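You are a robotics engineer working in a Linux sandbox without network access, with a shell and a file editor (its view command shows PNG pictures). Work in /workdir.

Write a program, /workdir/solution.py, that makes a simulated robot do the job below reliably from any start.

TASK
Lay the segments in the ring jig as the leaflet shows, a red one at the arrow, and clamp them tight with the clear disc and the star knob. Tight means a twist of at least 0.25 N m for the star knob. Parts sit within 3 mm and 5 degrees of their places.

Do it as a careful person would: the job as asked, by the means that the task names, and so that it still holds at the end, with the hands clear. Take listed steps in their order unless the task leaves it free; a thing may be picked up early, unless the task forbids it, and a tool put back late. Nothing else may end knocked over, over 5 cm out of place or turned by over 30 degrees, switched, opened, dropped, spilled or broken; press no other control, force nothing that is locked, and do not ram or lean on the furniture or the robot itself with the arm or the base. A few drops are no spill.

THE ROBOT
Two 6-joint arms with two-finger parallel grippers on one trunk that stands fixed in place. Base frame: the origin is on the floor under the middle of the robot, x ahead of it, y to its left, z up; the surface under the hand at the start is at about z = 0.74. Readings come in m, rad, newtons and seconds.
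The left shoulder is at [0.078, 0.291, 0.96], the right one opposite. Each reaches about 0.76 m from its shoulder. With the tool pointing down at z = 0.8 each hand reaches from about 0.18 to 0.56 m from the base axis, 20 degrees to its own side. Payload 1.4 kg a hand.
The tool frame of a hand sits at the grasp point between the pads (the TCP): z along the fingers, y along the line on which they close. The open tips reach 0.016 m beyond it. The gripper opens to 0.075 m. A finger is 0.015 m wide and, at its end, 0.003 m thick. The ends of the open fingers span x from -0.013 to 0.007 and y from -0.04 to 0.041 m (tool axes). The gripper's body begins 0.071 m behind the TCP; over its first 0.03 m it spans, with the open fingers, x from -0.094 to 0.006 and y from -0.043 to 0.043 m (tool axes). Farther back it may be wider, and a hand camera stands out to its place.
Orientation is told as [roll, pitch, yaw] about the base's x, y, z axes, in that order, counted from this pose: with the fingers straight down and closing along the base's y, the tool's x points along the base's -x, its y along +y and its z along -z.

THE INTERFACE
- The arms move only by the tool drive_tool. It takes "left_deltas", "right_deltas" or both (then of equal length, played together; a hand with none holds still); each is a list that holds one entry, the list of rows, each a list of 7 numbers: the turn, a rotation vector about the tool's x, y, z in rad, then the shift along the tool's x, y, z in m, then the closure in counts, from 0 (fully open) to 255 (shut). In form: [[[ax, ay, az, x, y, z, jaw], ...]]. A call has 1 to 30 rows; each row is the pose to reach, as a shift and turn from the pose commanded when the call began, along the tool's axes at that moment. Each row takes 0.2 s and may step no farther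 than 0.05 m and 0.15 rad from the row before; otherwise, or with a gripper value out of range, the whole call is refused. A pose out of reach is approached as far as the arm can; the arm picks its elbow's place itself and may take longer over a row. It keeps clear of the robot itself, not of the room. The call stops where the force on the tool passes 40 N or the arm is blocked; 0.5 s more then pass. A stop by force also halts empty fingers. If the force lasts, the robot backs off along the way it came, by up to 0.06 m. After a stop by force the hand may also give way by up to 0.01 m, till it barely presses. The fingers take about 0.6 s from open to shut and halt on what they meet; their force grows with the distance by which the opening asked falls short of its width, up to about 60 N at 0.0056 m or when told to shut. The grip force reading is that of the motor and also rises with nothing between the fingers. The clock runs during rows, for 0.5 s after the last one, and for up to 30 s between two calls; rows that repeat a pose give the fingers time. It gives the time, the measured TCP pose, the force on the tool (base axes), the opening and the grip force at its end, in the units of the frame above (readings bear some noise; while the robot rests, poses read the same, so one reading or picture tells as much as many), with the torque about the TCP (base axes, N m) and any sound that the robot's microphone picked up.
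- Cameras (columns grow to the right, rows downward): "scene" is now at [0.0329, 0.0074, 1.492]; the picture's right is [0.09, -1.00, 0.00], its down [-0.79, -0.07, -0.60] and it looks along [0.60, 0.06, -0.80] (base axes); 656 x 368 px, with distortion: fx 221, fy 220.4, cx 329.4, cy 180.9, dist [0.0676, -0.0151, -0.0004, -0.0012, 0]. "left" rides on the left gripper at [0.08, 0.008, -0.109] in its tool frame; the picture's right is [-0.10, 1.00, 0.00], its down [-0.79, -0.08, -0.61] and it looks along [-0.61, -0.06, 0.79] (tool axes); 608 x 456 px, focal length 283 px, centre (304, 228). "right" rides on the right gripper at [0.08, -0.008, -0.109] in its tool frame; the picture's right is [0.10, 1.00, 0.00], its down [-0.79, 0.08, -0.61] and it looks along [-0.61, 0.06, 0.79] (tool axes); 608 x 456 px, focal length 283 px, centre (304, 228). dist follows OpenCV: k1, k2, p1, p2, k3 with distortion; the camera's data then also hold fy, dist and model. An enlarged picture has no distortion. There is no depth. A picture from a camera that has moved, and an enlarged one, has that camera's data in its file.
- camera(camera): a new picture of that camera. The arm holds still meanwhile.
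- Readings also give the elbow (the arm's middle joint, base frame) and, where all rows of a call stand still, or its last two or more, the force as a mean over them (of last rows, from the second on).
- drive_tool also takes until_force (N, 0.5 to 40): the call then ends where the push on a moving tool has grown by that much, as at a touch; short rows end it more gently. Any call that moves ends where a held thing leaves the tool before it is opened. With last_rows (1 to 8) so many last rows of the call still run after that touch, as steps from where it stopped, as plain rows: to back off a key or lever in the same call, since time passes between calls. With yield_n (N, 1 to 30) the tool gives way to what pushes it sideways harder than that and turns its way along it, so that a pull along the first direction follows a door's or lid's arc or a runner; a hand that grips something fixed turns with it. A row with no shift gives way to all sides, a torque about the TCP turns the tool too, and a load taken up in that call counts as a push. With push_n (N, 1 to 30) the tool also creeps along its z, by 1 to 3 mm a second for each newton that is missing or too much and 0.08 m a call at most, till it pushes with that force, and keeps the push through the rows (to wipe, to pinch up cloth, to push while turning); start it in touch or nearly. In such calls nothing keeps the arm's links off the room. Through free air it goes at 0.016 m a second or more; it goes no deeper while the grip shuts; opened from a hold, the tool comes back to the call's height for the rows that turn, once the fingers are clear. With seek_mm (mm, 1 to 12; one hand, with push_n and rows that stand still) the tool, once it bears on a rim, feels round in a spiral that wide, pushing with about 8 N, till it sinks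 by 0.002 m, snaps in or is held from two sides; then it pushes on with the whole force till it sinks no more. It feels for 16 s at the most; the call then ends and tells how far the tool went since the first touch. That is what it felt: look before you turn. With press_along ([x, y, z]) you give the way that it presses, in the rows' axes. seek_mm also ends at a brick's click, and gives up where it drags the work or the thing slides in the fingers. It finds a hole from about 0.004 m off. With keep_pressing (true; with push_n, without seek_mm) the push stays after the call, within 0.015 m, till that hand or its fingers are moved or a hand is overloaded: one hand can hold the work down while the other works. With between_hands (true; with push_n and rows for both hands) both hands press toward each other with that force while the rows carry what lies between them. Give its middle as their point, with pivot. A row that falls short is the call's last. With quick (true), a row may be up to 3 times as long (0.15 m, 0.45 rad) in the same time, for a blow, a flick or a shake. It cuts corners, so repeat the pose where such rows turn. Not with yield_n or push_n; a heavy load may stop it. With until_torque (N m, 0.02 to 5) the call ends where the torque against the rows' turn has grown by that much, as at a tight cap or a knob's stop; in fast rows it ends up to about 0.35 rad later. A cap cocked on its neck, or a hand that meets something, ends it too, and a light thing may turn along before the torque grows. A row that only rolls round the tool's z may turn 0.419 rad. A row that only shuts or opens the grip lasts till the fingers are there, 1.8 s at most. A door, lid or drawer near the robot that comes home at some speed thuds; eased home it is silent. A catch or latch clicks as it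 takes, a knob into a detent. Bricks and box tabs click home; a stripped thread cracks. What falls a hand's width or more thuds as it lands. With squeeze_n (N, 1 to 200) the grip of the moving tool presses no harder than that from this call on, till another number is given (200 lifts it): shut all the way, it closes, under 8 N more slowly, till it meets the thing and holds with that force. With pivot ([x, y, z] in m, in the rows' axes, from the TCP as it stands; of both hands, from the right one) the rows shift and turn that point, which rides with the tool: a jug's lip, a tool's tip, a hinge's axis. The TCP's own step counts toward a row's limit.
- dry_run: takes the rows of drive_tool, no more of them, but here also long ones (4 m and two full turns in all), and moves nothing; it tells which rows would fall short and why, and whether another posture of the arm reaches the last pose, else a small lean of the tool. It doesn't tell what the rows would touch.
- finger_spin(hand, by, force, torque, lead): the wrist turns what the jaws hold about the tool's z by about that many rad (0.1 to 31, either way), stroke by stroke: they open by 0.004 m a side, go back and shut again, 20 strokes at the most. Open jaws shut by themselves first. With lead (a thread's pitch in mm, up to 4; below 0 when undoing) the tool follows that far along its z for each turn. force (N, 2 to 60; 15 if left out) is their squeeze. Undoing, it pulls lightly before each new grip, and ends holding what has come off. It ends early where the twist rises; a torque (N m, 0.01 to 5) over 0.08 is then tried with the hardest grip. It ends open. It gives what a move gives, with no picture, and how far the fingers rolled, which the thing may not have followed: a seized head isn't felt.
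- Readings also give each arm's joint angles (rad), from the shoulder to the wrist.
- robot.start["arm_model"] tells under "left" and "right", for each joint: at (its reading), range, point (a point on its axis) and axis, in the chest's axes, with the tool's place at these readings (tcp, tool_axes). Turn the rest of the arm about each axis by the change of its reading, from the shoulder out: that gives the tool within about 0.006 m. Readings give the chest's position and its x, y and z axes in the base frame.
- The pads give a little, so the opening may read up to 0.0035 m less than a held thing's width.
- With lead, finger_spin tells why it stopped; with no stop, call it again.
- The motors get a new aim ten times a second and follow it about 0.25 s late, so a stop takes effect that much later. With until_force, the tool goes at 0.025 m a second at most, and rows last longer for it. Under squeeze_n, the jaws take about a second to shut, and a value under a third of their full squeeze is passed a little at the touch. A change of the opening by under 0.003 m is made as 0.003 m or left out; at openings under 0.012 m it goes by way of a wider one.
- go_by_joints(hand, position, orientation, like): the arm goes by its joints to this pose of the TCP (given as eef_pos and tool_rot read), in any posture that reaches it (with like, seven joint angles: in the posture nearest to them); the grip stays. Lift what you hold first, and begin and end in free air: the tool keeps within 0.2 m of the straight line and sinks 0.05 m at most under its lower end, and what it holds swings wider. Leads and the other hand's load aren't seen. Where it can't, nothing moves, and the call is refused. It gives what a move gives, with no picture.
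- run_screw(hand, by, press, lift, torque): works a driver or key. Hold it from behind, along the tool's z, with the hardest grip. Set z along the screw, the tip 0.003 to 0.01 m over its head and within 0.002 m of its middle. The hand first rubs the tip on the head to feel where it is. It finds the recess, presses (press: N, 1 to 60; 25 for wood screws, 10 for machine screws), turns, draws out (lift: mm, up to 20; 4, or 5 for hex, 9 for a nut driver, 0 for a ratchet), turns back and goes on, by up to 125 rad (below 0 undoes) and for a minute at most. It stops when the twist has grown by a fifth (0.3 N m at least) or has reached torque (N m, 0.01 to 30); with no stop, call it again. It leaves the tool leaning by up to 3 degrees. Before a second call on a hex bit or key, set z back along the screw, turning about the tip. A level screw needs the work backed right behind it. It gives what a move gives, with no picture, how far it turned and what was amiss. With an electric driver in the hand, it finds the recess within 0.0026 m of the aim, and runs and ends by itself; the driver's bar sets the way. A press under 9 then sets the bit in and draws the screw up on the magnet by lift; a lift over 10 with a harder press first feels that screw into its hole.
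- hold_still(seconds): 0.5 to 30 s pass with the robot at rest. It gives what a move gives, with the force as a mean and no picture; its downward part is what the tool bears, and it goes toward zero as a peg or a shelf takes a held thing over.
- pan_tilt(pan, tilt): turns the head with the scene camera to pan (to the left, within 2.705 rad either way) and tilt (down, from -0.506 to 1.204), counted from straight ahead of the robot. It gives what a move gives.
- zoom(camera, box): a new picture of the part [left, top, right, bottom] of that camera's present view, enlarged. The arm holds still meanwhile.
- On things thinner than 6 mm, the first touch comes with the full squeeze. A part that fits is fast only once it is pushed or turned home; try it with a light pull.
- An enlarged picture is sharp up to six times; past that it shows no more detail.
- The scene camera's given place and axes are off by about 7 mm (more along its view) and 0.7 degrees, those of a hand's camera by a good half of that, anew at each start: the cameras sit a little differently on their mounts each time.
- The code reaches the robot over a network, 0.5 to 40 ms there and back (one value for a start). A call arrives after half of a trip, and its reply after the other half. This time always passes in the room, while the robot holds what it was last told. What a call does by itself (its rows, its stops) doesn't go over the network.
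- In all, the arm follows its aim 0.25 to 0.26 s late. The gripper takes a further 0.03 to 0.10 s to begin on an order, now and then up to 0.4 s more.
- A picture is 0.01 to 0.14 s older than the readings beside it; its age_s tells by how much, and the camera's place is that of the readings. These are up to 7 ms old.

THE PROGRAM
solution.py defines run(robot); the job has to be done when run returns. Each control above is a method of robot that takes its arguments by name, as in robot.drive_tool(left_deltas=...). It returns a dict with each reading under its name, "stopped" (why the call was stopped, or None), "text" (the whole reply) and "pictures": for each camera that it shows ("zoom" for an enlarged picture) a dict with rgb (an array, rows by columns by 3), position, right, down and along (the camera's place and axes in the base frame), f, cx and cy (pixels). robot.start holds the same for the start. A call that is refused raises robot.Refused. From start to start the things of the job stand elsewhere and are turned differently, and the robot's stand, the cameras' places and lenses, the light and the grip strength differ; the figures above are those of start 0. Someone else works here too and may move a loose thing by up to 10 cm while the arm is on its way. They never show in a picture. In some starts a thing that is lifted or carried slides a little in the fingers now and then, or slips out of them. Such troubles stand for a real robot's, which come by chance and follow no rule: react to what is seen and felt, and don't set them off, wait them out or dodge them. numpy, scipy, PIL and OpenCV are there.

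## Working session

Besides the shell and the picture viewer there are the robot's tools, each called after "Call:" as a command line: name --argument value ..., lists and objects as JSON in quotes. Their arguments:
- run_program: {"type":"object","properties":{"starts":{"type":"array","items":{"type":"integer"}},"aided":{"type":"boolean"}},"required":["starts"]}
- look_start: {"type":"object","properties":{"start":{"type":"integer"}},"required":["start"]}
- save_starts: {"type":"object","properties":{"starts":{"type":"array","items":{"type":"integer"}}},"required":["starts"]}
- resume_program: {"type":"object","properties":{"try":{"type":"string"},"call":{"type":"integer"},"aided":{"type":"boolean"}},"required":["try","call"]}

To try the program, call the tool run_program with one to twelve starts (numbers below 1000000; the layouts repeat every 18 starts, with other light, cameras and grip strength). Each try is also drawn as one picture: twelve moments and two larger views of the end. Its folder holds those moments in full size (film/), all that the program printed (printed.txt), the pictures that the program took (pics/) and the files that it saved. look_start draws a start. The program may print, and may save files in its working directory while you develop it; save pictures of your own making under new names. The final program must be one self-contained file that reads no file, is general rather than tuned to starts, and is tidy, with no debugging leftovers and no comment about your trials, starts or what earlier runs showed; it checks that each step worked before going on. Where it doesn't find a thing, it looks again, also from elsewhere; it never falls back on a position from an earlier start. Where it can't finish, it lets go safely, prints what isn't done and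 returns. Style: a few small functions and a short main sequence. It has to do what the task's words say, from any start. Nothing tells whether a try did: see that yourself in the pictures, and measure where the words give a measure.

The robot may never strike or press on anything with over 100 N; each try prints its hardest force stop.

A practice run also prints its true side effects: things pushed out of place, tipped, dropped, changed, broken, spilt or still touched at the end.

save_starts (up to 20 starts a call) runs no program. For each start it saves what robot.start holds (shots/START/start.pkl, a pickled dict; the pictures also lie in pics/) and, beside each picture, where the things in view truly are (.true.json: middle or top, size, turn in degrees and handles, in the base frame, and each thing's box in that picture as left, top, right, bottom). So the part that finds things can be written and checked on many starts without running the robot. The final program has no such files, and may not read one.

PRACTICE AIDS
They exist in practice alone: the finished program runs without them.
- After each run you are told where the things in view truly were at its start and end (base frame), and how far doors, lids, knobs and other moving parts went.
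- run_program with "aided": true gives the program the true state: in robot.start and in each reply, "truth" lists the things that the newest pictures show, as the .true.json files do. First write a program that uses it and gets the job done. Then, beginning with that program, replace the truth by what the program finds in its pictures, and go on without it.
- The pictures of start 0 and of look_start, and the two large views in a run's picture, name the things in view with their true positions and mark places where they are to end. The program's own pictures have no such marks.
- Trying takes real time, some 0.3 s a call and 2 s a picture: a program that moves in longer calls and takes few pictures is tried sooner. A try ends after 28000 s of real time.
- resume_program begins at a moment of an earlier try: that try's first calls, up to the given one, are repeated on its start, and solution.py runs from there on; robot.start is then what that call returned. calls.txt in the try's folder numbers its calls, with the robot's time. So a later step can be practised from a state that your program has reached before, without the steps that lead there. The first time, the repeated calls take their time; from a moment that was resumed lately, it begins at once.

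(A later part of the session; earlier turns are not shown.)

```bash
cd /workdir && cat src/a_geom.py src/d_arm.py
```

```text
"""Lays the wood segments in the ring jig and clamps them with the clear disc and the star knob.

The scene camera finds the jig and the parts, and each arm first learns from the jig where its hand truly is.
From then on the job goes in steps: survey the table, take the part that is due, and lay it by the hand's camera
or else set it down for a better grasp. Each survey checks the step before it. Last, the knob is screwed tight.
Poses are 4 x 4 matrices in the base frame; most helpers also take whole stacks of them."""
import collections
import contextlib
import copy
import itertools

import cv2
import numpy as np
from scipy.ndimage import binary_closing, binary_fill_holes, binary_opening
from scipy.optimize import least_squares
from scipy.spatial import ConvexHull
from scipy.spatial.transform import Rotation

# ---------------------------------------------------------------- poses

X, Y, Z = np.eye(3)
DOWN = np.diag([-1.0, 1.0, -1.0])  # tool axes with the fingers straight down
rad, norm, inv = np.radians, np.linalg.norm, np.linalg.inv


def turn(vector):
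    """The rotation matrix of a rotation vector."""
    vector = np.array(vector, float)
    return Rotation.from_rotvec(vector.reshape(-1, 3)).as_matrix().reshape(vector.shape + (3,))


def about(axis, angle):
    return turn(np.multiply.outer(angle, axis))


def rotvec(rot):
    return Rotation.from_matrix(rot.reshape(-1, 3, 3)).as_rotvec().reshape(rot.shape[:-1])


def frame(rot=np.eye(3), pos=(0, 0, 0)):
    rot, pos = np.asarray(rot), np.asarray(pos, float)
    pose = np.zeros(np.broadcast_shapes(rot.shape[:-2], pos.shape[:-1]) + (4, 4))
    pose[..., :3, :3], pose[..., :3, 3], pose[..., 3, 3] = rot, pos, 1
    return pose


def nudge(six):
    """The pose made of a rotation vector and a shift."""
    return frame(turn(six[..., :3]), six[..., 3:])


def shifted(pose, by):
    return frame(pos=by) @ pose


def backed(tools, distance):
    """Tool poses drawn back from a grasp: as nearly upward as the pads allow."""
    closing = tools[..., :3, 1]
    return shifted(tools, distance * unit(Z - closing * closing[..., 2:]))


def apply(pose, points):
    return points @ np.swapaxes(pose[..., :3, :3], -1, -2) + pose[..., None, :3, 3]


def yaw_of(pose):
    return np.arctan2(pose[..., 1, 0], pose[..., 0, 0])


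def unit(v):
    return v / np.maximum(norm(v, axis=-1, keepdims=True), 1e-12)


def swing_onto(start, end):
    """The smallest turn that takes one direction onto another."""
    axis = np.cross(start, end)
    return turn(unit(axis) * np.arctan2(norm(axis, axis=-1), (start * end).sum(-1))[..., None])


def combinations(*choices):
    """All combinations of these values, as one array for each choice."""
    return np.array(list(itertools.product(*choices)), float).T


class Linkage:
    """Closed-form kinematics in six angles: swing, shoulder, elbow, wrist pitch, wrist side, roll."""

    def __init__(self, model, chest):
        used = [0, 1, 3, 4, 5, 6]
        point, axis = np.array(model['point'])[used] + chest, unit(np.array(model['axis'])[used])
        tool = frame(Rotation.from_matrix(np.transpose(model['tool_axes'])).as_matrix(), np.add(model['tcp'], chest))
        wrist = point[5] + axis[5] * ((point[4] - point[5]) @ axis[5])
        self.foot = np.r_[point[0, :2], point[1, 2]]
        self.jut = norm(point[1] - self.foot)
        self.links = norm(np.diff([*point[1:4], wrist], axis=0), axis=1)
        self.wrist = apply(inv(tool), wrist[None])[0]
        sense = np.sign([axis[0, 2], 1, 1, 1, axis[4] @ np.cross(axis[3], tool[:3, 2]), axis[5] @ tool[:3, 2]])
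        spans = np.array(model['range'])[used] - np.array(model['at'])[used, None]
        self.low, self.high = np.sort(self.angles(tool)[:, None] + sense[:, None] * spans, axis=1).T

    def angles(self, pose):
        """The elbow-up solution; the elbow's angle is 0 where the pose is out of reach."""
        rot = pose[..., :3, :3]
        wrist = rot @ self.wrist + pose[..., :3, 3] - self.foot
        swing = np.arctan2(wrist[..., 1], wrist[..., 0])
        rot = about(Z, -swing) @ rot
        pitch = np.arctan2(rot[..., 0, 2], rot[..., 2, 2]) % (2 * np.pi)
        side = -np.arcsin(np.clip(rot[..., 1, 2], -1, 1))
        roll = np.arctan2(rot[..., 1, 0], rot[..., 1, 1])
        upper, fore, neck = self.links
        out = np.hypot(wrist[..., 0], wrist[..., 1]) - self.jut - neck * np.sin(pitch)
        up = wrist[..., 2] - neck * np.cos(pitch)
        elbow = np.arccos(np.clip((out ** 2 + up ** 2 - upper ** 2 - fore ** 2) / (2 * upper * fore), -1, 1))
        shoulder = np.arctan2(out, up) - np.arctan2(fore * np.sin(elbow), upper + fore * np.cos(elbow))
        return np.stack([swing, shoulder, elbow, pitch - shoulder - elbow, side, roll], -1)

    def pose(self, angles):
        pitches = np.cumsum(angles[..., 1:4], -1)
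        swing = about(Z, angles[..., 0])
        wrist = np.multiply.outer(self.jut + np.sin(pitches) @ self.links, X) \
            + np.multiply.outer(np.cos(pitches) @ self.links, Z)
        rot = swing @ about(Y, pitches[..., 2]) @ about(X, angles[..., 4]) @ about(Z, angles[..., 5])
        return frame(rot, self.foot + (swing @ wrist[..., None])[..., 0] - rot @ self.wrist)


# ---------------------------------------------------------------- the arms

OPEN = 0.075
FRICTION = np.array([0.004, 0.016, 0.013, 0.011, 0.008, 0.009])  # how far each joint trails its aim, rad
SWING_PLAY = 0.003  # the first joint's link trails its motor by this much
REST = {'left': np.array([0, -0.45, 1.55, 1.5, 0, 0]), 'right': np.array([-1.0, -0.45, 1.55, 1.5, 0, 0])}
LOG = []  # DEV


class Trouble(Exception):
    """A step that didn't work out; the job looks again and goes on."""


class Arm:
    """One arm. Its poses are true ones: the readings, corrected by what its camera has seen of the jig."""

    def __init__(self, robot, side):
        self.robot, self.side, self.swing, self.held = robot, side, 0.0, None
        self.link = Linkage(robot.start['arm_model'][side], robot.start['chest position'])
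        self.low, self.high = np.maximum(self.link.low + 0.02, [-9, -9, 0.2, -9, -9, -9]), self.link.high - 0.02
        self.note(robot.start)
        self.aim, self.aim_known, self.opening, self.lag = self.motors, False, OPEN, np.array([-FRICTION, FRICTION])
        self.picture = robot.start['pictures'][side]
        self.base, self.offsets = np.eye(4), np.zeros(6)
        self.other_hand = self.link.pose(REST['left' if side == 'right' else 'right'])[:2, 3] - 2 * self.link.foot[1] * Y[:2]
        self.mount = self.told_mount = inv(self.link.pose(self.motors)) @ camera_pose(self.picture)

    def note(self, reply):
        """Takes in the readings of a reply, and raises Trouble after a stop or a slip."""
        rot = Rotation.from_euler('xyz', reply[self.side + '_tool_rot']).as_matrix() @ DOWN
        self.motors = self.link.angles(frame(rot, reply[self.side + '_eef_pos']))
        self.swing = np.clip(self.swing, self.motors[0] - SWING_PLAY, self.motors[0] + SWING_PLAY)
        self.angles, self.width = np.r_[self.swing, self.motors[1:]], reply[self.side + '_grip_width']
        self.twist = reply[self.side + '_wrist_torque'][2]
        hitch = reply.get('stopped') or next((key for key in reply if 'out of reach' in key), None)
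        if hitch:
            self.aim, self.aim_known = self.motors, False
        if self.held and (self.width < 0.012 or 'left the tool' in str(hitch)):
            self.held, hitch = None, 'the part slipped out of its fingers'
        if hitch:
            raise Trouble(f'the {self.side} arm stopped: {hitch}')

    @property
    def pose(self):
        return self.pose_at(self.angles)

    def pose_at(self, angles):
        return self.base @ self.link.pose(angles + self.offsets)

    def angles_for(self, pose):
        return self.link.angles(inv(self.base) @ pose) - self.offsets

    def leeway(self, pose):
        """How far the arm stays from its joints' ends, from straight or folded, from the stand and from the other hand.
        It counts in rad; below 0 is out of reach."""
        angles, wrist = self.angles_for(pose), pose[..., :2, :3] @ self.link.wrist + pose[..., :2, 3]
        ends = np.minimum(angles - self.link.low, self.link.high - angles).min(-1) - 0.06
        elbow = np.minimum(angles[..., 2] + min(self.offsets[2], 0) - 0.3, 2.2 - angles[..., 2])
        room = np.minimum(6 * (wrist[..., 0] - STAND - 0.08), 4 * (norm(wrist - self.other_hand, axis=-1) - 0.21))
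        return np.min([ends, elbow, room, 1.15 - abs(angles[..., 0])], 0)

    def drive(self, path, **options):
        """Plays a list of joint aims as rows."""
        for first in range(0, len(path), 30):
            part = np.array(path[first:first + 30])
            steps = inv(self.link.pose(self.aim)) @ self.link.pose(part)
            jaw = np.full(len(part), round(255 * (1 - np.clip(self.opening / OPEN, 0, 1))))
            rows = np.c_[rotvec(steps[:, :3, :3]), steps[:, :3, 3], jaw].tolist()
            reply = self.robot.drive_tool(**{self.side + '_deltas': [rows]}, **options)
            self.aim = part[-1]
            self.note(reply)

    def rows_to(self, start, end, pace):
        poses = self.link.pose(np.linspace(start, end, 21))
        shift = norm(np.diff(poses[:, :3, 3], axis=0), axis=1).max()
        spin = norm(rotvec(np.swapaxes(poses[:-1, :3, :3], 1, 2) @ poses[1:, :3, :3]), axis=1).max()
        return list(np.linspace(start, end, int(20 * max(shift / pace, spin / 0.14)) + 2)[1:])

    def go(self, waypoints, pace=0.04, free=True):
        """Goes through these joint angles at pace metres a row, aiming ahead by what friction will take off.
        How much that is, each joint learns from where it comes to rest in free air."""
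        path, passed, ahead, run = [self.aim], self.angles, self.aim - self.angles, np.zeros(6)
        for angles in waypoints:
            step = angles - passed
            moving = np.minimum(abs(step) / 0.003, 1)
            ahead = ahead + moving * (np.where(step > 0, self.lag[1], self.lag[0]) - ahead)
            path += self.rows_to(path[-1], np.clip(angles + ahead, self.low, self.high), pace)
            passed, run = angles, np.where((moving == 1) & (step * run < 0), step, run + step)
        self.drive(path[1:])
        if abs(run[0]) > 2 * SWING_PLAY:
            self.angles[0] = self.swing = self.motors[0] - np.copysign(SWING_PLAY, run[0])
        learning = 0.4 * (free and self.aim_known) * np.array([run < -0.008, run > 0.008])
        self.lag += learning * np.clip(self.aim - self.angles - self.lag, -0.01, 0.01)

    def line(self, pose, pace=0.015, free=True):
        """Goes straight to that pose."""
        start, shares = self.pose, np.linspace(0, 1, 5)[1:, None]
        path = frame(turn(shares * rotvec(pose[:3, :3] @ start[:3, :3].T)) @ start[:3, :3],
                     start[:3, 3] + shares * (pose - start)[:3, 3])
        self.go(self.angles_for(path if norm((pose - start)[:3, 3]) > 0.03 else path[-1:]), pace, free)
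        LOG.append(('line', self.side, start, pose, self.pose, self.angles_for(pose), self.angles, self.aim))  # DEV

    def settle(self, pose, tolerance, back=0.015, tries=4):
        """Comes down on that pose with all joints sliding, over again till it rests near enough to it."""
        goal, above = self.angles_for(np.array([pose, backed(pose, back)]))
        run_up = above - np.where(abs(goal - above) < 0.015, np.copysign(0.012, goal - above), 0)
        for _ in range(tries):
            start = self.pose  # DEV
            self.go([run_up, above, goal], 0.006)
            LOG.append(('settle', self.side, start, pose, self.pose, goal, self.angles, self.aim))  # DEV
            if norm((self.pose - pose)[:3, 3] * [1, 1, 0.5]) < tolerance:
                return

    def lifted(self, angles, level):
        """These joint angles with the arm raised at the shoulder till the tool is at that level."""
        raised = np.clip(angles + np.outer(np.arange(0, 1, 0.01), [0, -1, 0, 1, 0, 0]), self.low, self.high)
        return raised[abs(self.pose_at(raised)[:, 2, 3] - level).argmin()]

    def travel(self, pose, heights):
        """Goes up, across clear of everything, and down to that pose."""
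        goal = self.angles_for(pose)
        for level in (0.87, 0.9, 0.94, 0.98):
            ends = [self.lifted(self.angles, level), self.lifted(goal, level)]
            across = self.pose_at(np.linspace(*ends, 40))
            lowest = apply(across, gripper_points(OPEN))[..., 2].min()
            if lowest > TABLE + STUD_TOP + 0.035 and heights.clearance(across, OPEN).min() > 0:
                break
        else:
            ends.insert(1, np.r_[(ends[0][0] + goal[0]) / 2, REST[self.side][1:]])
        self.go(ends)
        self.go([goal], 0.025)

    def grip(self, opening, squeeze=200):
        self.opening = opening
        self.drive([self.aim], squeeze_n=squeeze)

    def park(self):
        """Goes to the rest pose, which also tells again where the arm's aim is."""
        self.go([REST[self.side]])
        pose = self.link.pose(REST[self.side])
        angles = Rotation.from_matrix(pose[:3, :3] @ DOWN).as_euler('xyz')
        self.note(self.robot.go_by_joints(hand=self.side, position=pose[:3, 3].tolist(), orientation=angles.tolist()))
        self.aim, self.aim_known = REST[self.side], True

    def look(self, point=None, span=None):
        """A view of the hand's camera, whole or span metres wide round a point."""
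        self.note(self.robot.hold_still(seconds=0.5))
        camera = self.pose @ self.mount
        if point is None:
            return View(self.robot.camera(camera=self.side)['pictures'][self.side], camera)
        box = View(self.picture, camera).box(point, span)
        return View(self.robot.zoom(camera=self.side, box=box)['pictures']['zoom'], camera)

    def masked(self, view):
        """Marks the gripper as hidden in a view of its camera."""
        for side, level in itertools.product((-1, 1), range(len(FINGER) - 1)):
            view.hide(apply(self.pose, finger_corners(self.width, side)[level:level + 2].reshape(-1, 3)))
        view.hide(apply(self.pose, combinations((-0.094, 0.007), (-0.06, 0.06), (-0.055, -0.12)).T))
        return view

    def calibrate(self, sightings, tips=None):
        """Fits the arm's base, joint offsets and camera mount to camera poses seen and to the open fingertips."""
        angles, cameras = map(np.array, zip(*sightings))
        scale = np.r_[[0.01] * 3, [0.006] * 3, [0.05] * 6, [0.006] * 3, [0.004] * 3]

        def adopt(x):
            self.base, self.offsets, self.mount = nudge(x[:6]), x[6:12], self.told_mount @ nudge(x[12:])

        def misses(x):
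            adopt(x)
            tools = inv(cameras @ inv(self.mount)) @ self.pose_at(angles)
            parts = [x / scale, rotvec(tools[:, :3, :3]) / 0.004, tools[:, :3, 3] / 0.0007]
            if tips is not None:
                local = apply(inv(self.mount), np.array([[0.007, -0.0387, 0.0135], [0.007, 0.0387, 0.0135]]))
                parts.append((local[:, :2] / local[:, 2:] - tips) / 0.001)
            return np.concatenate([part.ravel() for part in parts])

        adopt(least_squares(misses, np.zeros(18), x_scale=scale, loss='soft_l1', f_scale=2).x)
```

```bash
cd /workdir && cat src/h_plan.py src/j_main.py
```

```text
# ---------------------------------------------------------------- choosing grasps and places

HOVER = 0.06
BETWEEN_ARMS = np.array([0.34, 0])
NEVER = 100.0  # the cost of what can't be done
GRASP = [('pose', float, (4, 4)), ('entry', float, (4, 4)), ('width', float), ('opening', float), ('cost', float)]
Move = collections.namedtuple('Move', 'cost arm part grasp')


def grasp_table(poses, width, costs, ways):
    """A record for each tool pose, in the part's frame, and each way to come at it: with some room beside the pads,
    and straight or with a tilt that the part follows as they shut."""
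    records = []
    for room, tilt in ways:
        entries = poses @ frame(pos=0.008 * Z) @ frame(about(X, tilt)) @ frame(pos=-0.008 * Z)
        extra = 150 * (0.009 - room) + 5 * abs(tilt)
        records += [(pose, entry, width, width + 2 * room, cost + extra) for pose, entry, cost in zip(poses, entries, costs)]
    return np.array(records, GRASP)


def segment_grasps(closing, width, outward, face, least, extra, tilts=()):
    """Grasps along one axis of a segment, in which the pads cover at least that share of the face."""
    sign, angle, shift, depth = combinations((1, -1), rad(np.arange(0, 360, 7.5)),
                                             (-0.007, -0.0035, 0, 0.0035), (-0.005, -0.001, 0.002, 0.005))
    y, z = np.outer(sign, closing), about(closing, angle) @ np.roll(closing, 1)
    poses = frame(np.stack([np.cross(y, z), y, z], -1), outward * Y) @ frame(pos=np.c_[-shift, 0 * shift, depth - 0.016])
    patch = apply(inv(poses), np.unique(combinations(*[np.linspace(-1, 1, 12)] * 3).T * face, axis=0) + outward * Y)
    share = ((patch[..., 2] < 0.016) & (patch[..., 0] < 0.007) & (patch[..., 0] > patch[..., 2] - 0.02)).mean(1)
    costs = extra - 0.6 * np.log(share + 0.01) + 30 * abs(shift + 0.002)
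    ways = [(0.0035, 0)] + list(itertools.product((0.006, 0.009), (0, *tilts)))
    return grasp_table(poses[share > least], width, costs[share > least], ways)


def round_grasps(step, widest, depth, lean_cost):
    """Grasps across the hub or the knob, up to some degrees off its axis, with the fingertips that far past its middle.
    Those from which the hand's camera would see it edge on cost more."""
    yaw, lean = combinations(rad(np.arange(0, 360, step)), rad(np.arange(-widest, widest + 1, 7.5)))
    poses = frame(about(Z, yaw) @ about(Y, lean) @ DOWN, np.outer(0.004 * np.sin(1.3 * abs(lean)) + 0.004 - depth, Z))
    costs = np.minimum(lean_cost * abs(lean), 3) + 4 * (abs(np.cos(lean - rad(24))) < 0.35)
    return grasp_table(poses @ frame(pos=-0.012 * Z), 0.041, costs, [(0.005, 0), (0.009, 0)])


GRASPS = {DISC: round_grasps(15, 30, 0.0005, 1), KNOB: round_grasps(30, 150, 0.003, 10),
          SEGMENT: np.r_[segment_grasps(Y, 0.030, 0.0, (0.011, 0, 0.01), 0.2, 0),
                         segment_grasps(Z, 0.020, 0.001, (0.014, 0.014, 0), 0.11, 0, (-0.42, -0.25, 0.25, 0.42)),
                         segment_grasps(X, 0.038, 0.013, (0, 0.002, 0.01), 0.35, 1.2),
                         segment_grasps(X, 0.037, 0.006, (0, 0.002, 0.01), 0.35, 4)]}
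# How far from flat a part may be let go.
TIPPING = {SEGMENT: rad([0, 12, 24, 32, 40]), KNOB: rad([0, 15, 30, 45, 60, 70, 90]), DISC: [0]}


def strain(arm, tools, rise=HOVER):
    """A cost for leaning and for nearing the arm's limits, at these poses and above them."""
    leeway = np.minimum(arm.leeway(tools), arm.leeway(backed(tools, rise)))
    lean = np.arccos(np.clip(-tools[..., 2, 2], -1, 1))
    return np.where((leeway > 0) & (lean < rad(60)), 1.5 * lean ** 2 + np.exp(-abs(leeway) / 0.12), NEVER)


def crowding(gaps, weight=1000):
    """A cost for a gripper that passes things by less than its margins."""
    return np.where(gaps > -0.003, weight * np.maximum(0.002 - gaps, 0), NEVER)


def graspable(arm, part, heights):
    """The grasps by which this arm can take the part, with what they cost there."""
    grasps = GRASPS[part.shape].copy()
    grasps['cost'] += strain(arm, part.pose @ grasps['entry'])
    grasps = grasps[grasps['cost'] < NEVER]
    gaps = [heights.clearance(backed(part.pose @ grasps['entry'], back), grasps['opening']) for back in (0, 0.012, 0.03)]
    shut = heights.clearance(part.pose @ grasps['entry'], grasps['width'] + 0.002)
    grasps['cost'] += crowding(np.min(gaps, 0)) + 3 * (shut < -0.003)
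    return grasps[grasps['cost'] < NEVER]


def seats(kind):
    """The poses, in the jig's frame, in which a part of that kind may end."""
    if kind in SEATED:
        return frame(about(Z, rad(np.arange(0, 360, 10))), SEATED[kind] * Z)
    return POCKETS[np.array(PATTERN) == kind]


def seat_costs(arm, table, kind, heights, holds):
    """For each tool pose on the part and each seat: the cost of lowering the part into it."""
    poses = table.jig @ seats(kind)
    tools = poses @ holds[:, None]
    if kind in SEATED:
        return np.where(holds[:, None, 2, 2] < -0.8, strain(arm, tools), NEVER)
    costs = strain(arm, tools, 0.04) + 2 * (1 - abs(holds[:, None, 2, 2]))
    costs[abs(holds[:, 1, 1]) < 0.95] = NEVER
    costs[:, heights.gap(poses, SEGMENT_TOP.points * 0.8) < 0.005] = NEVER
    able = costs < NEVER
    costs[able] += crowding(np.minimum(*(heights.clearance(tools[able], opening) for opening in (0.030, 0.038))), 300)
    return costs


def rest_places(arms, table, kind):
    """Free places and turns for a part to lie flat, each with the cost of bringing it to its seat from there."""
    heights, spots = table.heights(), combinations(np.arange(0.29, 0.56, 0.015), np.arange(-0.45, 0.3, 0.015), [0]).T
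    patch = np.concatenate([ring(radius, 0, 60) for radius in np.arange(0, 0.085 if kind == 'disc' else 0.05, 0.008)])
    levels = heights.under(spots[:, None] + patch)
    spots[:, 2] = levels[:, 0]
    spots = spots[(np.ptp(levels, axis=1) < 0.001) & (levels[:, 0] < TABLE + BOARD + 0.001)]
    spots = spots[np.argsort(norm(spots[:, :2] - BETWEEN_ARMS, axis=1))[:90:9]]
    places = frame(about(Z, rad(np.arange(0, 360, 15))), spots[:, None])
    grasps = GRASPS[SHAPES[kind]]
    grasps, costs = grasps[grasps['opening'] > grasps['width'] + 0.017], np.full(places.shape[:2], 10.0)
    for arm in arms:
        laying = grasps['cost'] + seat_costs(arm, table, kind, heights, grasps['pose']).min(1)
        best = np.argsort(laying)[:60]
        tools = shifted(places, 0.01 * Z)[:, :, None] @ grasps['pose'][best]
        totals = strain(arm, tools) + laying[best]
        tools = np.take_along_axis(tools, totals.argmin(-1)[..., None, None, None], 2)[:, :, 0]
        costs = np.minimum(costs, totals.min(-1) + crowding(heights.clearance(tools, 0.048)))
    costs = np.max([np.roll(costs, step, 1) for step in (-1, 0, 1)], 0)
    costs += 2 * norm(spots[:, None, :2] - BETWEEN_ARMS, axis=-1)
    return places.reshape(-1, 4, 4), costs.ravel()


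def plan_release(arm, shape, grasps, rests, heights):
    """The best of these grasps for setting a part down, flat or so that it tips flat: cost, grasp and tool pose."""
    flips = (0, np.pi) if shape is SEGMENT else [0]
    index, flip, tip = combinations(np.argsort(grasps['cost'])[:500], flips, TIPPING[shape])
    grasps = grasps[index.astype(int)]
    tools = frame(about(Y, flip)) @ grasps['pose']
    tools = frame(turn(unit(np.cross(tools[:, :3, 2], -Z)) * tip[:, None])) @ tools
    tools = shifted(tools, np.outer(-apply(tools @ inv(grasps['pose']), shape.corners)[..., 2].min(1), Z))
    lean = np.arccos(np.clip(-tools[:, 2, 2], -1, 1))
    drop = np.maximum(0.002 - Heights().clearance(shifted(tools, TABLE * Z), grasps['width'] + 0.01), 0)
    costs = grasps['cost'] + 2 * tip + lean ** 2 + 400 * drop + NEVER * (lean > rad(60))
    best = np.argsort(costs)[:100]
    tools = rests[0][:, None] @ shifted(tools, np.outer(drop, Z))[best]
    costs = costs[best] + rests[1][:, None] + strain(arm, tools)
    for place, way in zip(*np.unravel_index(np.argsort(costs, None)[:3000], costs.shape)):
        grasp, tool = grasps[best[way]], tools[place, way]
        way_out = np.array([tool, backed(tool, 0.03)])
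        if costs[place, way] < NEVER and heights.clearance(way_out, grasp['width'] + 0.01).min() > 0.001:
            return costs[place, way], grasp, tool
    return NEVER, None, None


def plan_move(arms, table, parts, whim):
    """The best way to lay one of these parts at once, or else to set one down so that it can be laid from there.
    whim varies the choice and sets it against setting down."""
    picks, moves = [], []
    for part in parts:
        part.turn_up(Z)
        heights = table.heights(without=part)
        picks += [(arm, part, grasps, heights) for arm in arms if len(grasps := graspable(arm, part, heights))]
    for arm, part, grasps, heights in picks:
        grasps['cost'] += whim * abs(grasps['pose'][:, :3, :3].reshape(-1, 9) @ np.random.randn(9))
        if part.kind == table.due:
            totals = grasps['cost'] + seat_costs(arm, table, part.kind, heights, grasps['pose']).min(1)
            moves.append(Move(totals.min(), arm, part, grasps[totals.argmin()]))
    if min([move.cost for move in moves], default=NEVER) > 2.5:
        rests = {kind: rest_places(arms, table, kind) for kind in {part.kind for part in parts}}
        for arm, part, grasps, heights in picks:
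            cost, grasp, _ = plan_release(arm, part.shape, grasps, rests[part.kind], heights)
            moves.append(Move(cost + 1 + 5 * whim, arm, part, grasp))
    return min((move for move in moves if move.cost < NEVER), key=lambda move: move.cost, default=None)


def in_the_way(arms, table, part):
    """The other parts that lie near the hand in the best grasp of this one."""
    grasps = np.concatenate([graspable(arm, part, table.fixed) for arm in arms])
    hand = apply(part.pose @ grasps['entry'][np.argsort(grasps['cost'])[:1]], gripper_points(0.05))
    return [other for other in table.loose if other is not part and (norm(hand - other.pose[:3, 3], axis=-1) < 0.04).any()]


def choose_move(arms, table, whim):
    """First what lies astray on the jig, then a part that is due, or else one that is in its way."""
    astray = [part for part in table.loose if norm((part.pose - table.jig)[:2, 3]) < (0.16 if part.shape is DISC else 0.09)]
    due = [part for part in table.loose if part.kind == table.due]
    move = plan_move(arms, table, astray, whim) or plan_move(arms, table, due, whim) \
        or plan_move(arms, table, [other for part in due for other in in_the_way(arms, table, part)], whim)
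    if not move:
        raise Trouble(f'no {table.due} part can be taken')
    return move


# ---------------------------------------------------------------- the job

PATIENCE = 12  # how many steps in a row may bring no progress


def get_ready(robot, arms, pan):
    """Finds the work with the head turned to pan, and lets both arms learn where their hands are."""
    table = Table(robot, pan)
    table.survey()
    for arm in arms:
        calibrate(arm, table)
    return table


def undone(table):
    """What is still to be done, in words; nothing when the job is finished."""
    if not table:
        return 'the jig was not found'
    if not table.topmost:
        return f'{12 - len(table.filled)} segments, the disc and the knob are not in place'
    if table.topmost.kind == 'disc':
        return 'the knob is not on the stud'
    if not table.tight:
        return 'the knob is not tight'
    if table.topmost.pose[2, 3] > TABLE + SEATED['knob'] + 0.003:
        return 'the knob has jammed above its seat'


def clear_hands(arms, table):
    """Sets down what is still held and parks the arms."""
    for arm in arms:
        with contextlib.suppress(Trouble, arm.robot.Refused):
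            if arm.held:
                set_down(arms, arm, table)
        with contextlib.suppress(Trouble, arm.robot.Refused):
            withdraw([arm])


def run(robot):
    arms, table = [Arm(robot, side) for side in ('left', 'right')], None
    arms, table = dev_resume(robot, arms)  # DEV
    reached = stalls = 0
    while stalls < PATIENCE:
        try:
            withdraw(arms)
            table = table or get_ready(robot, arms, -0.15 + 0.25 * np.sin(stalls))
            dev_state(arms, table)  # DEV
            table.survey()
            dev('survey', None, f'filled {table.filled} loose {"".join(s.kind[0] if s.shape is SEGMENT else s.kind[0].upper() for s in table.loose)}')  # DEV
            if table.progress > reached:
                reached, stalls = table.progress, 0
            if table.tight:
                break
            if table.topmost and table.topmost.kind == 'knob':
                screw_down(arms, table)
            else:
                move_part(arms, table, 0.3 * max(stalls - 1, 0))
        except (Trouble, robot.Refused) as trouble:
            print('Trying again:', trouble)
            dev('TROUBLE', None, str(trouble))  # DEV
        stalls += 1
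    clear_hands(arms, table)
    print(f'Not done: {undone(table)}.' if undone(table) else 'Done: the ring is laid and clamped.')
```

```bash
cd /workdir && cat src/i_act.py src/g_cal.py
```

```text
# ---------------------------------------------------------------- taking and laying parts

SEARCH = np.arange(-2, 3) * 0.005
ON_PADS = np.array([0.005, 1, 0.005, 0.1, 0.0003, 0.1])
SLIGHTLY = np.array([0.1, 0.1, 0.1, 0.02, 0.02, 0.02])
BEVEL = 0.00075  # a held segment lies this much nearer to the camera's side than its edges tell
LEAD_IN = 0.0075  # the knob rests this far above its seat before its thread takes
TIGHT = 0.45  # the twist at which the knob is left, N m
# Poses of the knob that look alike from afar: turned a little, or upside down.
LOOK_ALIKES = np.concatenate([frame(about(Z, rad([0, 20, -20]))) @ side for side in (np.eye(4), frame(DOWN, 0.008 * Z))])


def angle_between(pose, other):
    return norm(rotvec(pose[:3, :3].T @ other[:3, :3]))


def withdraw(arms):
    for arm in arms:
        if abs(arm.aim - REST[arm.side]).max() > 0.001:
            arm.go([arm.angles_for(backed(arm.pose, 0.02)), arm.lifted(arm.angles, 0.92)])
            arm.park()


def search(arms, table):
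    """Looks over the table with the hands' cameras till a part that is due turns up."""
    for arm, aside in ((arms[0], 0.25 * Y), (arms[1], -0.25 * Y), (arms[1], -0.1 * X)):
        for pose in viewpoints(arm, table, table.jig[:3, 3] + aside, (0.38, 0.44), 2):
            if all(part.kind != table.due for part in table.loose):
                arm.travel(pose, table.heights())
                view = arm.masked(arm.look())
                table.find_loose(view, arm.look)
                dev('search', arm, ''.join(p.kind[0] for p in table.loose), view, *[(p.shape, p.pose) for p in table.loose])  # DEV
        withdraw([arm])


def close_on(arm, tool, grasp):
    """Lowers the fingers round a part, shuts them and lifts it."""
    arm.opening = grasp['opening']
    arm.settle(backed(tool, 0.025), 0.001 + (grasp['opening'] - grasp['width']) / 16)
    arm.line(tool, 0.01, free=False)
    if (arm.pose - tool)[2, 3] < 0.006:
        arm.grip(0)
    dev('grip', arm, f'width {arm.width:.4f} miss {((arm.pose - tool)[:3, 3] * 1e3).round(1)}')  # DEV
    if abs(arm.width - grasp['width']) > 0.005:
        let_go(arm, grasp['opening'])
        raise Trouble('the fingers did not close on the part')
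    arm.line(backed(tool, 0.04))


def let_go(arm, opening):
    arm.held = None
    arm.grip(opening)
    arm.line(backed(arm.pose, 0.04))


def take(arms, table, whim):
    """Chooses a part, finds it again from close above it and picks it up. Gives the arm that holds it."""
    for _ in range(3):
        _, arm, part, grasp = choose_move(arms, table, whim)
        dev('move', arm, f'{part.kind} at {part.pose[:3, 3].round(3)} c{_:.1f} w{grasp["width"] * 1e3:.0f}/{grasp["opening"] * 1e3:.0f} tilt{np.degrees(angle_between(grasp["pose"], grasp["entry"])):.0f}')  # DEV
        withdraw([other for other in arms if other is not arm])
        arm.opening = OPEN
        arm.travel(backed(part.pose @ grasp['entry'], HOVER), table.heights())
        view = arm.masked(arm.look(part.pose[:3, 3], 0.2))
        guesses = around(part.pose, SEARCH, SEARCH)[:, None] @ (LOOK_ALIKES if part.shape is KNOB else np.eye(4))
        seen, score = best_fit(view, part.shape, guesses, 8, FREE if part.shape is SEGMENT else SLIGHTLY)
        dev('take', arm, f'{score:.2f} off {((seen - part.pose)[:3, 3] * 1e3).round(1)} {np.degrees(angle_between(seen, part.pose)):.1f}deg', view, (part.shape, seen))  # DEV
        if score < 0.42:
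            table.loose.remove(part)
            raise Trouble('the part is not where it was')
        as_planned = angle_between(seen, part.pose) < rad(12) and abs(seen[2, 3] - part.pose[2, 3]) < 0.008
        part.pose = seen if face_down(part.shape, seen) is None else face_down(part.shape, seen)
        if as_planned and arm.leeway(part.pose @ grasp['entry']) > -0.05:
            table.loose.remove(part)
            close_on(arm, part.pose @ grasp['entry'], grasp)
            arm.held = Part(part.kind, inv(grasp['pose']))
            return arm
    raise Trouble('it is not clear how the part lies')


def find_held(arm, view):
    """Finds where the held part sits between the fingers, and tells whether it did.
    Faces that lie on the pads can only slide on them."""
    pose, leeway = arm.held.pose, FREE
    if arm.width < 0.033:
        closing = pose[:3, abs(pose[1, :3]).argmax()]
        pose = frame(swing_onto(closing * np.sign(closing[1]), Y) @ pose[:3, :3], pose[:3, 3])
    if arm.width < 0.033 or arm.held.shape is not SEGMENT:
        spin = 0.3 * abs(pose[:3, 2]) * (arm.held.shape is KNOB)
        pose, leeway = shifted(pose, -pose[1, 3] * Y), ON_PADS + np.r_[spin, 0, 0, 0]
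    x, z, slew = combinations(0.8 * SEARCH, 0.8 * SEARCH, 45 * SEARCH)
    guesses = frame(about(Y, slew) @ pose[:3, :3], pose[:3, 3] + np.c_[x, 0 * x, z])
    seen, score = best_fit(view.seen_from(arm.mount), arm.held.shape, guesses, 8, leeway)
    dev('hold', arm, f'{score:.2f} moved {((seen - arm.held.pose)[:3, 3] * 1e3).round(1)} {np.degrees(angle_between(seen, arm.held.pose)):.1f}deg', view, (arm.held.shape, arm.pose @ seen))  # DEV
    if score > 0.4:
        arm.held.pose = shifted(seen, BEVEL * X) if arm.held.shape is SEGMENT else seen
    return score > 0.4


def sight_jig(arm, table, view, jig):
    """Where the jig is for this hand in this posture."""
    shape = table.laid_jig(arm.masked(view), jig)
    if arm.held:
        view.hide(apply(arm.pose, arm.held.corners))
    seen, score = best_fit(view, shape, around(jig, SEARCH[1:4], SEARCH[1:4]), 8, SLIGHTLY)
    dev('jig', arm, f'{score:.2f} off {((seen - jig)[:3, 3] * 1e3).round(1)} {np.degrees(angle_between(seen, jig)):.1f}deg', view, (shape, seen))  # DEV
    if score < 0.3:
        raise Trouble('the jig is not where it was')
    return seen


def insert(arm, table, seat, entry):
    """Brings the held part over its seat by sight and lowers it, and tells whether it went in.
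    entry is how far above the seat it begins to go in."""
    def tool_at(height):
        return jig @ shifted(seat, height * Z) @ inv(arm.held.pose)

    def miss():
        return (inv(jig) @ arm.pose @ arm.held.pose - seat)[:3, 3]

    def look(free):
        nonlocal jig
        view = arm.look(arm.pose[:3, 3], 0.2)
        found = not free or find_held(arm, view)
        jig = sight_jig(arm, table, view, jig)
        return found

    def lower(height):
        arm.line(tool_at(height - 0.002), 0.005, free=False)
        dev('down', arm, f'{(miss() * 1e3).round(1)}')  # DEV
        look(free=False)
        dev('seen', arm, f'{(miss() * 1e3).round(1)}')  # DEV
        return miss()[2] < height + 0.004

    jig = table.jig
    arm.travel(tool_at(entry + 0.024), table.heights())
    for _ in range(5):
        if not look(free=True) or strain(arm, tool_at(0), 0) >= NEVER:
            break
        arm.settle(tool_at(entry + 0.005), 0.001)
        look(free=True)
        dev('above', arm, f'{(miss() * 1e3).round(1)}')  # DEV
        if norm(miss()[:2]) > 0.0012:
            arm.settle(tool_at(entry + 0.005), 0.001)
        if (entry < 0.015 or lower(entry - 0.007)) and lower(0):
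            return True
        arm.line(tool_at(entry + 0.02))
    return False


def lay(arm, table):
    """Lays the held part in a seat that this grasp allows, and tells whether it did."""
    part = arm.held
    costs = seat_costs(arm, table, part.kind, table.heights(), inv(part.pose)[None])[0]
    seat = seats(part.kind)[costs.argmin()]
    dev('place', arm, f'{costs.argmin()} {costs.min():.2f}')  # DEV
    if part.shape is SEGMENT:
        seat, entry = seat @ frame(pos=0.0005 * Y), 0.02 if part.kind == LAYING_ORDER[-1] else RIM - FLOOR
    else:
        seat, entry = (seat, STUD_TOP - FLOOR - 0.02) if part.shape is DISC else (shifted(seat, LEAD_IN * Z), 0.005)
    went_in = costs.min() < NEVER and insert(arm, table, seat, entry)
    if went_in:
        let_go(arm, 0.038 if part.shape is SEGMENT else 0.056)
    return went_in


def set_down(arms, arm, table):
    """Puts the held part on a free place, turned so that it can be laid from there."""
    part, heights = arm.held, table.heights()
    grasps = grasp_table([inv(part.pose)], arm.width + 0.001, [0], [(0.005, 0)])
    _, grasp, tool = plan_release(arm, part.shape, grasps, rest_places(arms, table, part.kind), heights)
    if tool is None:
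        raise Trouble('there is no place to put the part')
    arm.travel(backed(tool, 0.03), heights)
    arm.line(shifted(tool, -0.0015 * Z), 0.008, free=False)
    let_go(arm, grasp['opening'])


def move_part(arms, table, whim):
    """Takes a part, unless a hand holds one already, and lays it in its seat or else sets it down."""
    if not any(arm.held for arm in arms):
        search(arms, table)
    arm = next((arm for arm in arms if arm.held), None) or take(arms, table, whim)
    found = find_held(arm, arm.look(arm.pose[:3, 3], 0.2))
    arm.held.turn_up(-Z)
    if not (found and arm.held.kind == table.due and lay(arm, table)):
        set_down(arms, arm, table)


# ---------------------------------------------------------------- the knob

def longest_stroke(arms, table):
    """The arm that can turn the knob farthest in one go, and its tool poses on the way, in the jig's frame."""
    strokes = []
    for arm, lean in itertools.product(arms, rad([0, -10, 10, -20, 20])):
        turns = about(Z, -rad(np.arange(0, 720, 10))) @ about(Y, lean) @ DOWN
        tools = frame(turns, SEATED['knob'] * Z) @ frame(pos=-0.013 * Z)
        able = np.r_[False, strain(arm, table.jig @ tools, 0.02) < NEVER, False]
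        strokes += [(min(end - first, 18) - 10 * abs(lean), arm, tools[first:end])
                    for first, end in np.nonzero(np.diff(able))[0].reshape(-1, 2)]
    if not strokes:
        raise Trouble('the knob is out of reach')
    return max(strokes, key=lambda stroke: stroke[0])[1:]


def screw_down(arms, table):
    """Turns the knob stroke by stroke till its twist, less the joints' friction, shows it tight."""
    arm, stroke = longest_stroke(arms, table)
    arm.opening, twists = 0.058, []
    arm.travel(backed(table.jig @ stroke[0], 0.03), table.heights())
    view = arm.look(arm.pose[:3, 3], 0.2)
    view.hide(apply(table.jig, barrel(0.024, 0.04, 0.09)))
    tools = sight_jig(arm, table, view, table.jig) @ stroke
    arm.settle(tools[0], 0.001)
    while len(twists) < 360:
        arm.grip(0)
        if not 0.035 < arm.width < 0.046:
            break
        for angles in arm.angles_for(shifted(tools[1:], -0.0015 * Z)):
            arm.go([angles], free=False)
            twists.append(arm.twist)
            if arm.twist > TIGHT + min(np.median(twists), 0.2):
                dev('tight', arm, f'{len(twists)} {twists[-8:]} {np.median(twists)}')  # DEV
                table.tight = True
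                return let_go(arm, 0.058)
        dev('stroke', arm, f'{arm.width} {twists[-len(tools) + 1:]}')  # DEV
        arm.grip(0.058)
        arm.go(arm.angles_for(tools[::-1]))
    let_go(arm, 0.058)
    raise Trouble('the knob does not come tight')


# ---------------------------------------------------------------- learning where the hands truly are

def fingertips(views):
    """The two fingertips as rays of the camera: the top ends of what is dark in all pictures."""
    bright = np.max([view.rgb.max(2) for view in views], 0).astype(np.float32)
    bright = cv2.resize(bright, None, fx=4, fy=4, interpolation=cv2.INTER_CUBIC)
    body = cv2.resize(views[0].hidden, None, fx=4, fy=4, interpolation=cv2.INTER_NEAREST)[20:-20, 20:-20] > 0
    level = 0.7 * np.median(bright[20:-20, 20:-20][body]) + 0.3 * np.median(bright[20:-20, 20:-20][~body])
    columns, rows = blobs(bright < level, 0)[0].T
    tips = []
    for half in (columns < bright.shape[1] / 2, columns >= bright.shape[1] / 2):
        top = rows[half].min()
        tips.append([columns[half][rows[half] < top + 4].mean() + 0.5, top])
    return (np.array(tips) / 4 - 0.5 - views[0].middle) / views[0].f


def viewpoints(arm, table, target, distances, count):
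    """Tool poses, as unlike as can be, from which the hand's camera sees the target above the fingers."""
    yaw, lean, roll, distance = combinations(rad(np.arange(0, 360, 30)), rad([0, 15, 30, 45]),
                                             rad(np.arange(0, 360, 20)), distances)
    rot = about(Z, yaw) @ about(Y, lean) @ about(Z, roll) @ DOWN
    sight = arm.mount[:3, 3] + np.outer(distance, [-0.45, 0, 0.89])
    poses = frame(rot, target - (rot @ sight[..., None])[..., 0])
    steep = unit((poses @ arm.mount)[:, :3, 3] - target)[:, 2] > 0.68
    poses = poses[steep & (poses[:, 2, 3] > TABLE + 0.12) & (arm.leeway(poses) > 0.08)]
    poses = poses[table.fixed.clearance(poses, OPEN) > 0.04]
    angles = arm.angles_for(poses) * [3, 2, 1, 1, 3, 1]
    chosen = list(np.argsort(-norm(angles - np.median(angles, 0), axis=1))[:1])
    while len(chosen) < min(count, len(poses)):
        chosen.append(norm(angles[:, None] - angles[chosen], axis=2).min(1).argmax())
    return poses[sorted(chosen, key=lambda i: angles[i, 5])]


def calibrate(arm, table):
    """Looks at the jig from several postures, to learn where the hand and its camera truly are."""
    views, sightings = [], []
    for angles in arm.angles_for(viewpoints(arm, table, table.jig[:3, 3] + RIM * Z, (0.22, 0.27, 0.32), 8)):
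        arm.travel(arm.pose_at(angles), table.fixed)
        views.append(arm.masked(arm.look()))
        span = np.arange(-4, 5) * 0.008 if len(sightings) < 3 else np.arange(-2, 3) * 0.006
        seen, score = best_fit(views[-1], JIG, around(table.jig, span, span), 7, np.array([0.1] * 3 + [0.03] * 3))
        dev('cal', arm, f'{score:.2f} {(seen - table.jig)[:3, 3].round(4)}', views[-1], (JIG, seen))  # DEV
        if score > 0.35:
            sightings.append((arm.angles, table.jig @ inv(seen) @ views[-1].pose))
            arm.calibrate(sightings)
    arm.park()
    if len(sightings) < 6:
        raise Trouble(f'the {arm.side} hand did not see the jig')
    arm.calibrate(sightings, fingertips(views))
    dev('calibrated', arm, str([len(sightings), arm.offsets.round(3), arm.base[:3, 3].round(4), arm.mount[:3, 3].round(4)]))  # DEV
```

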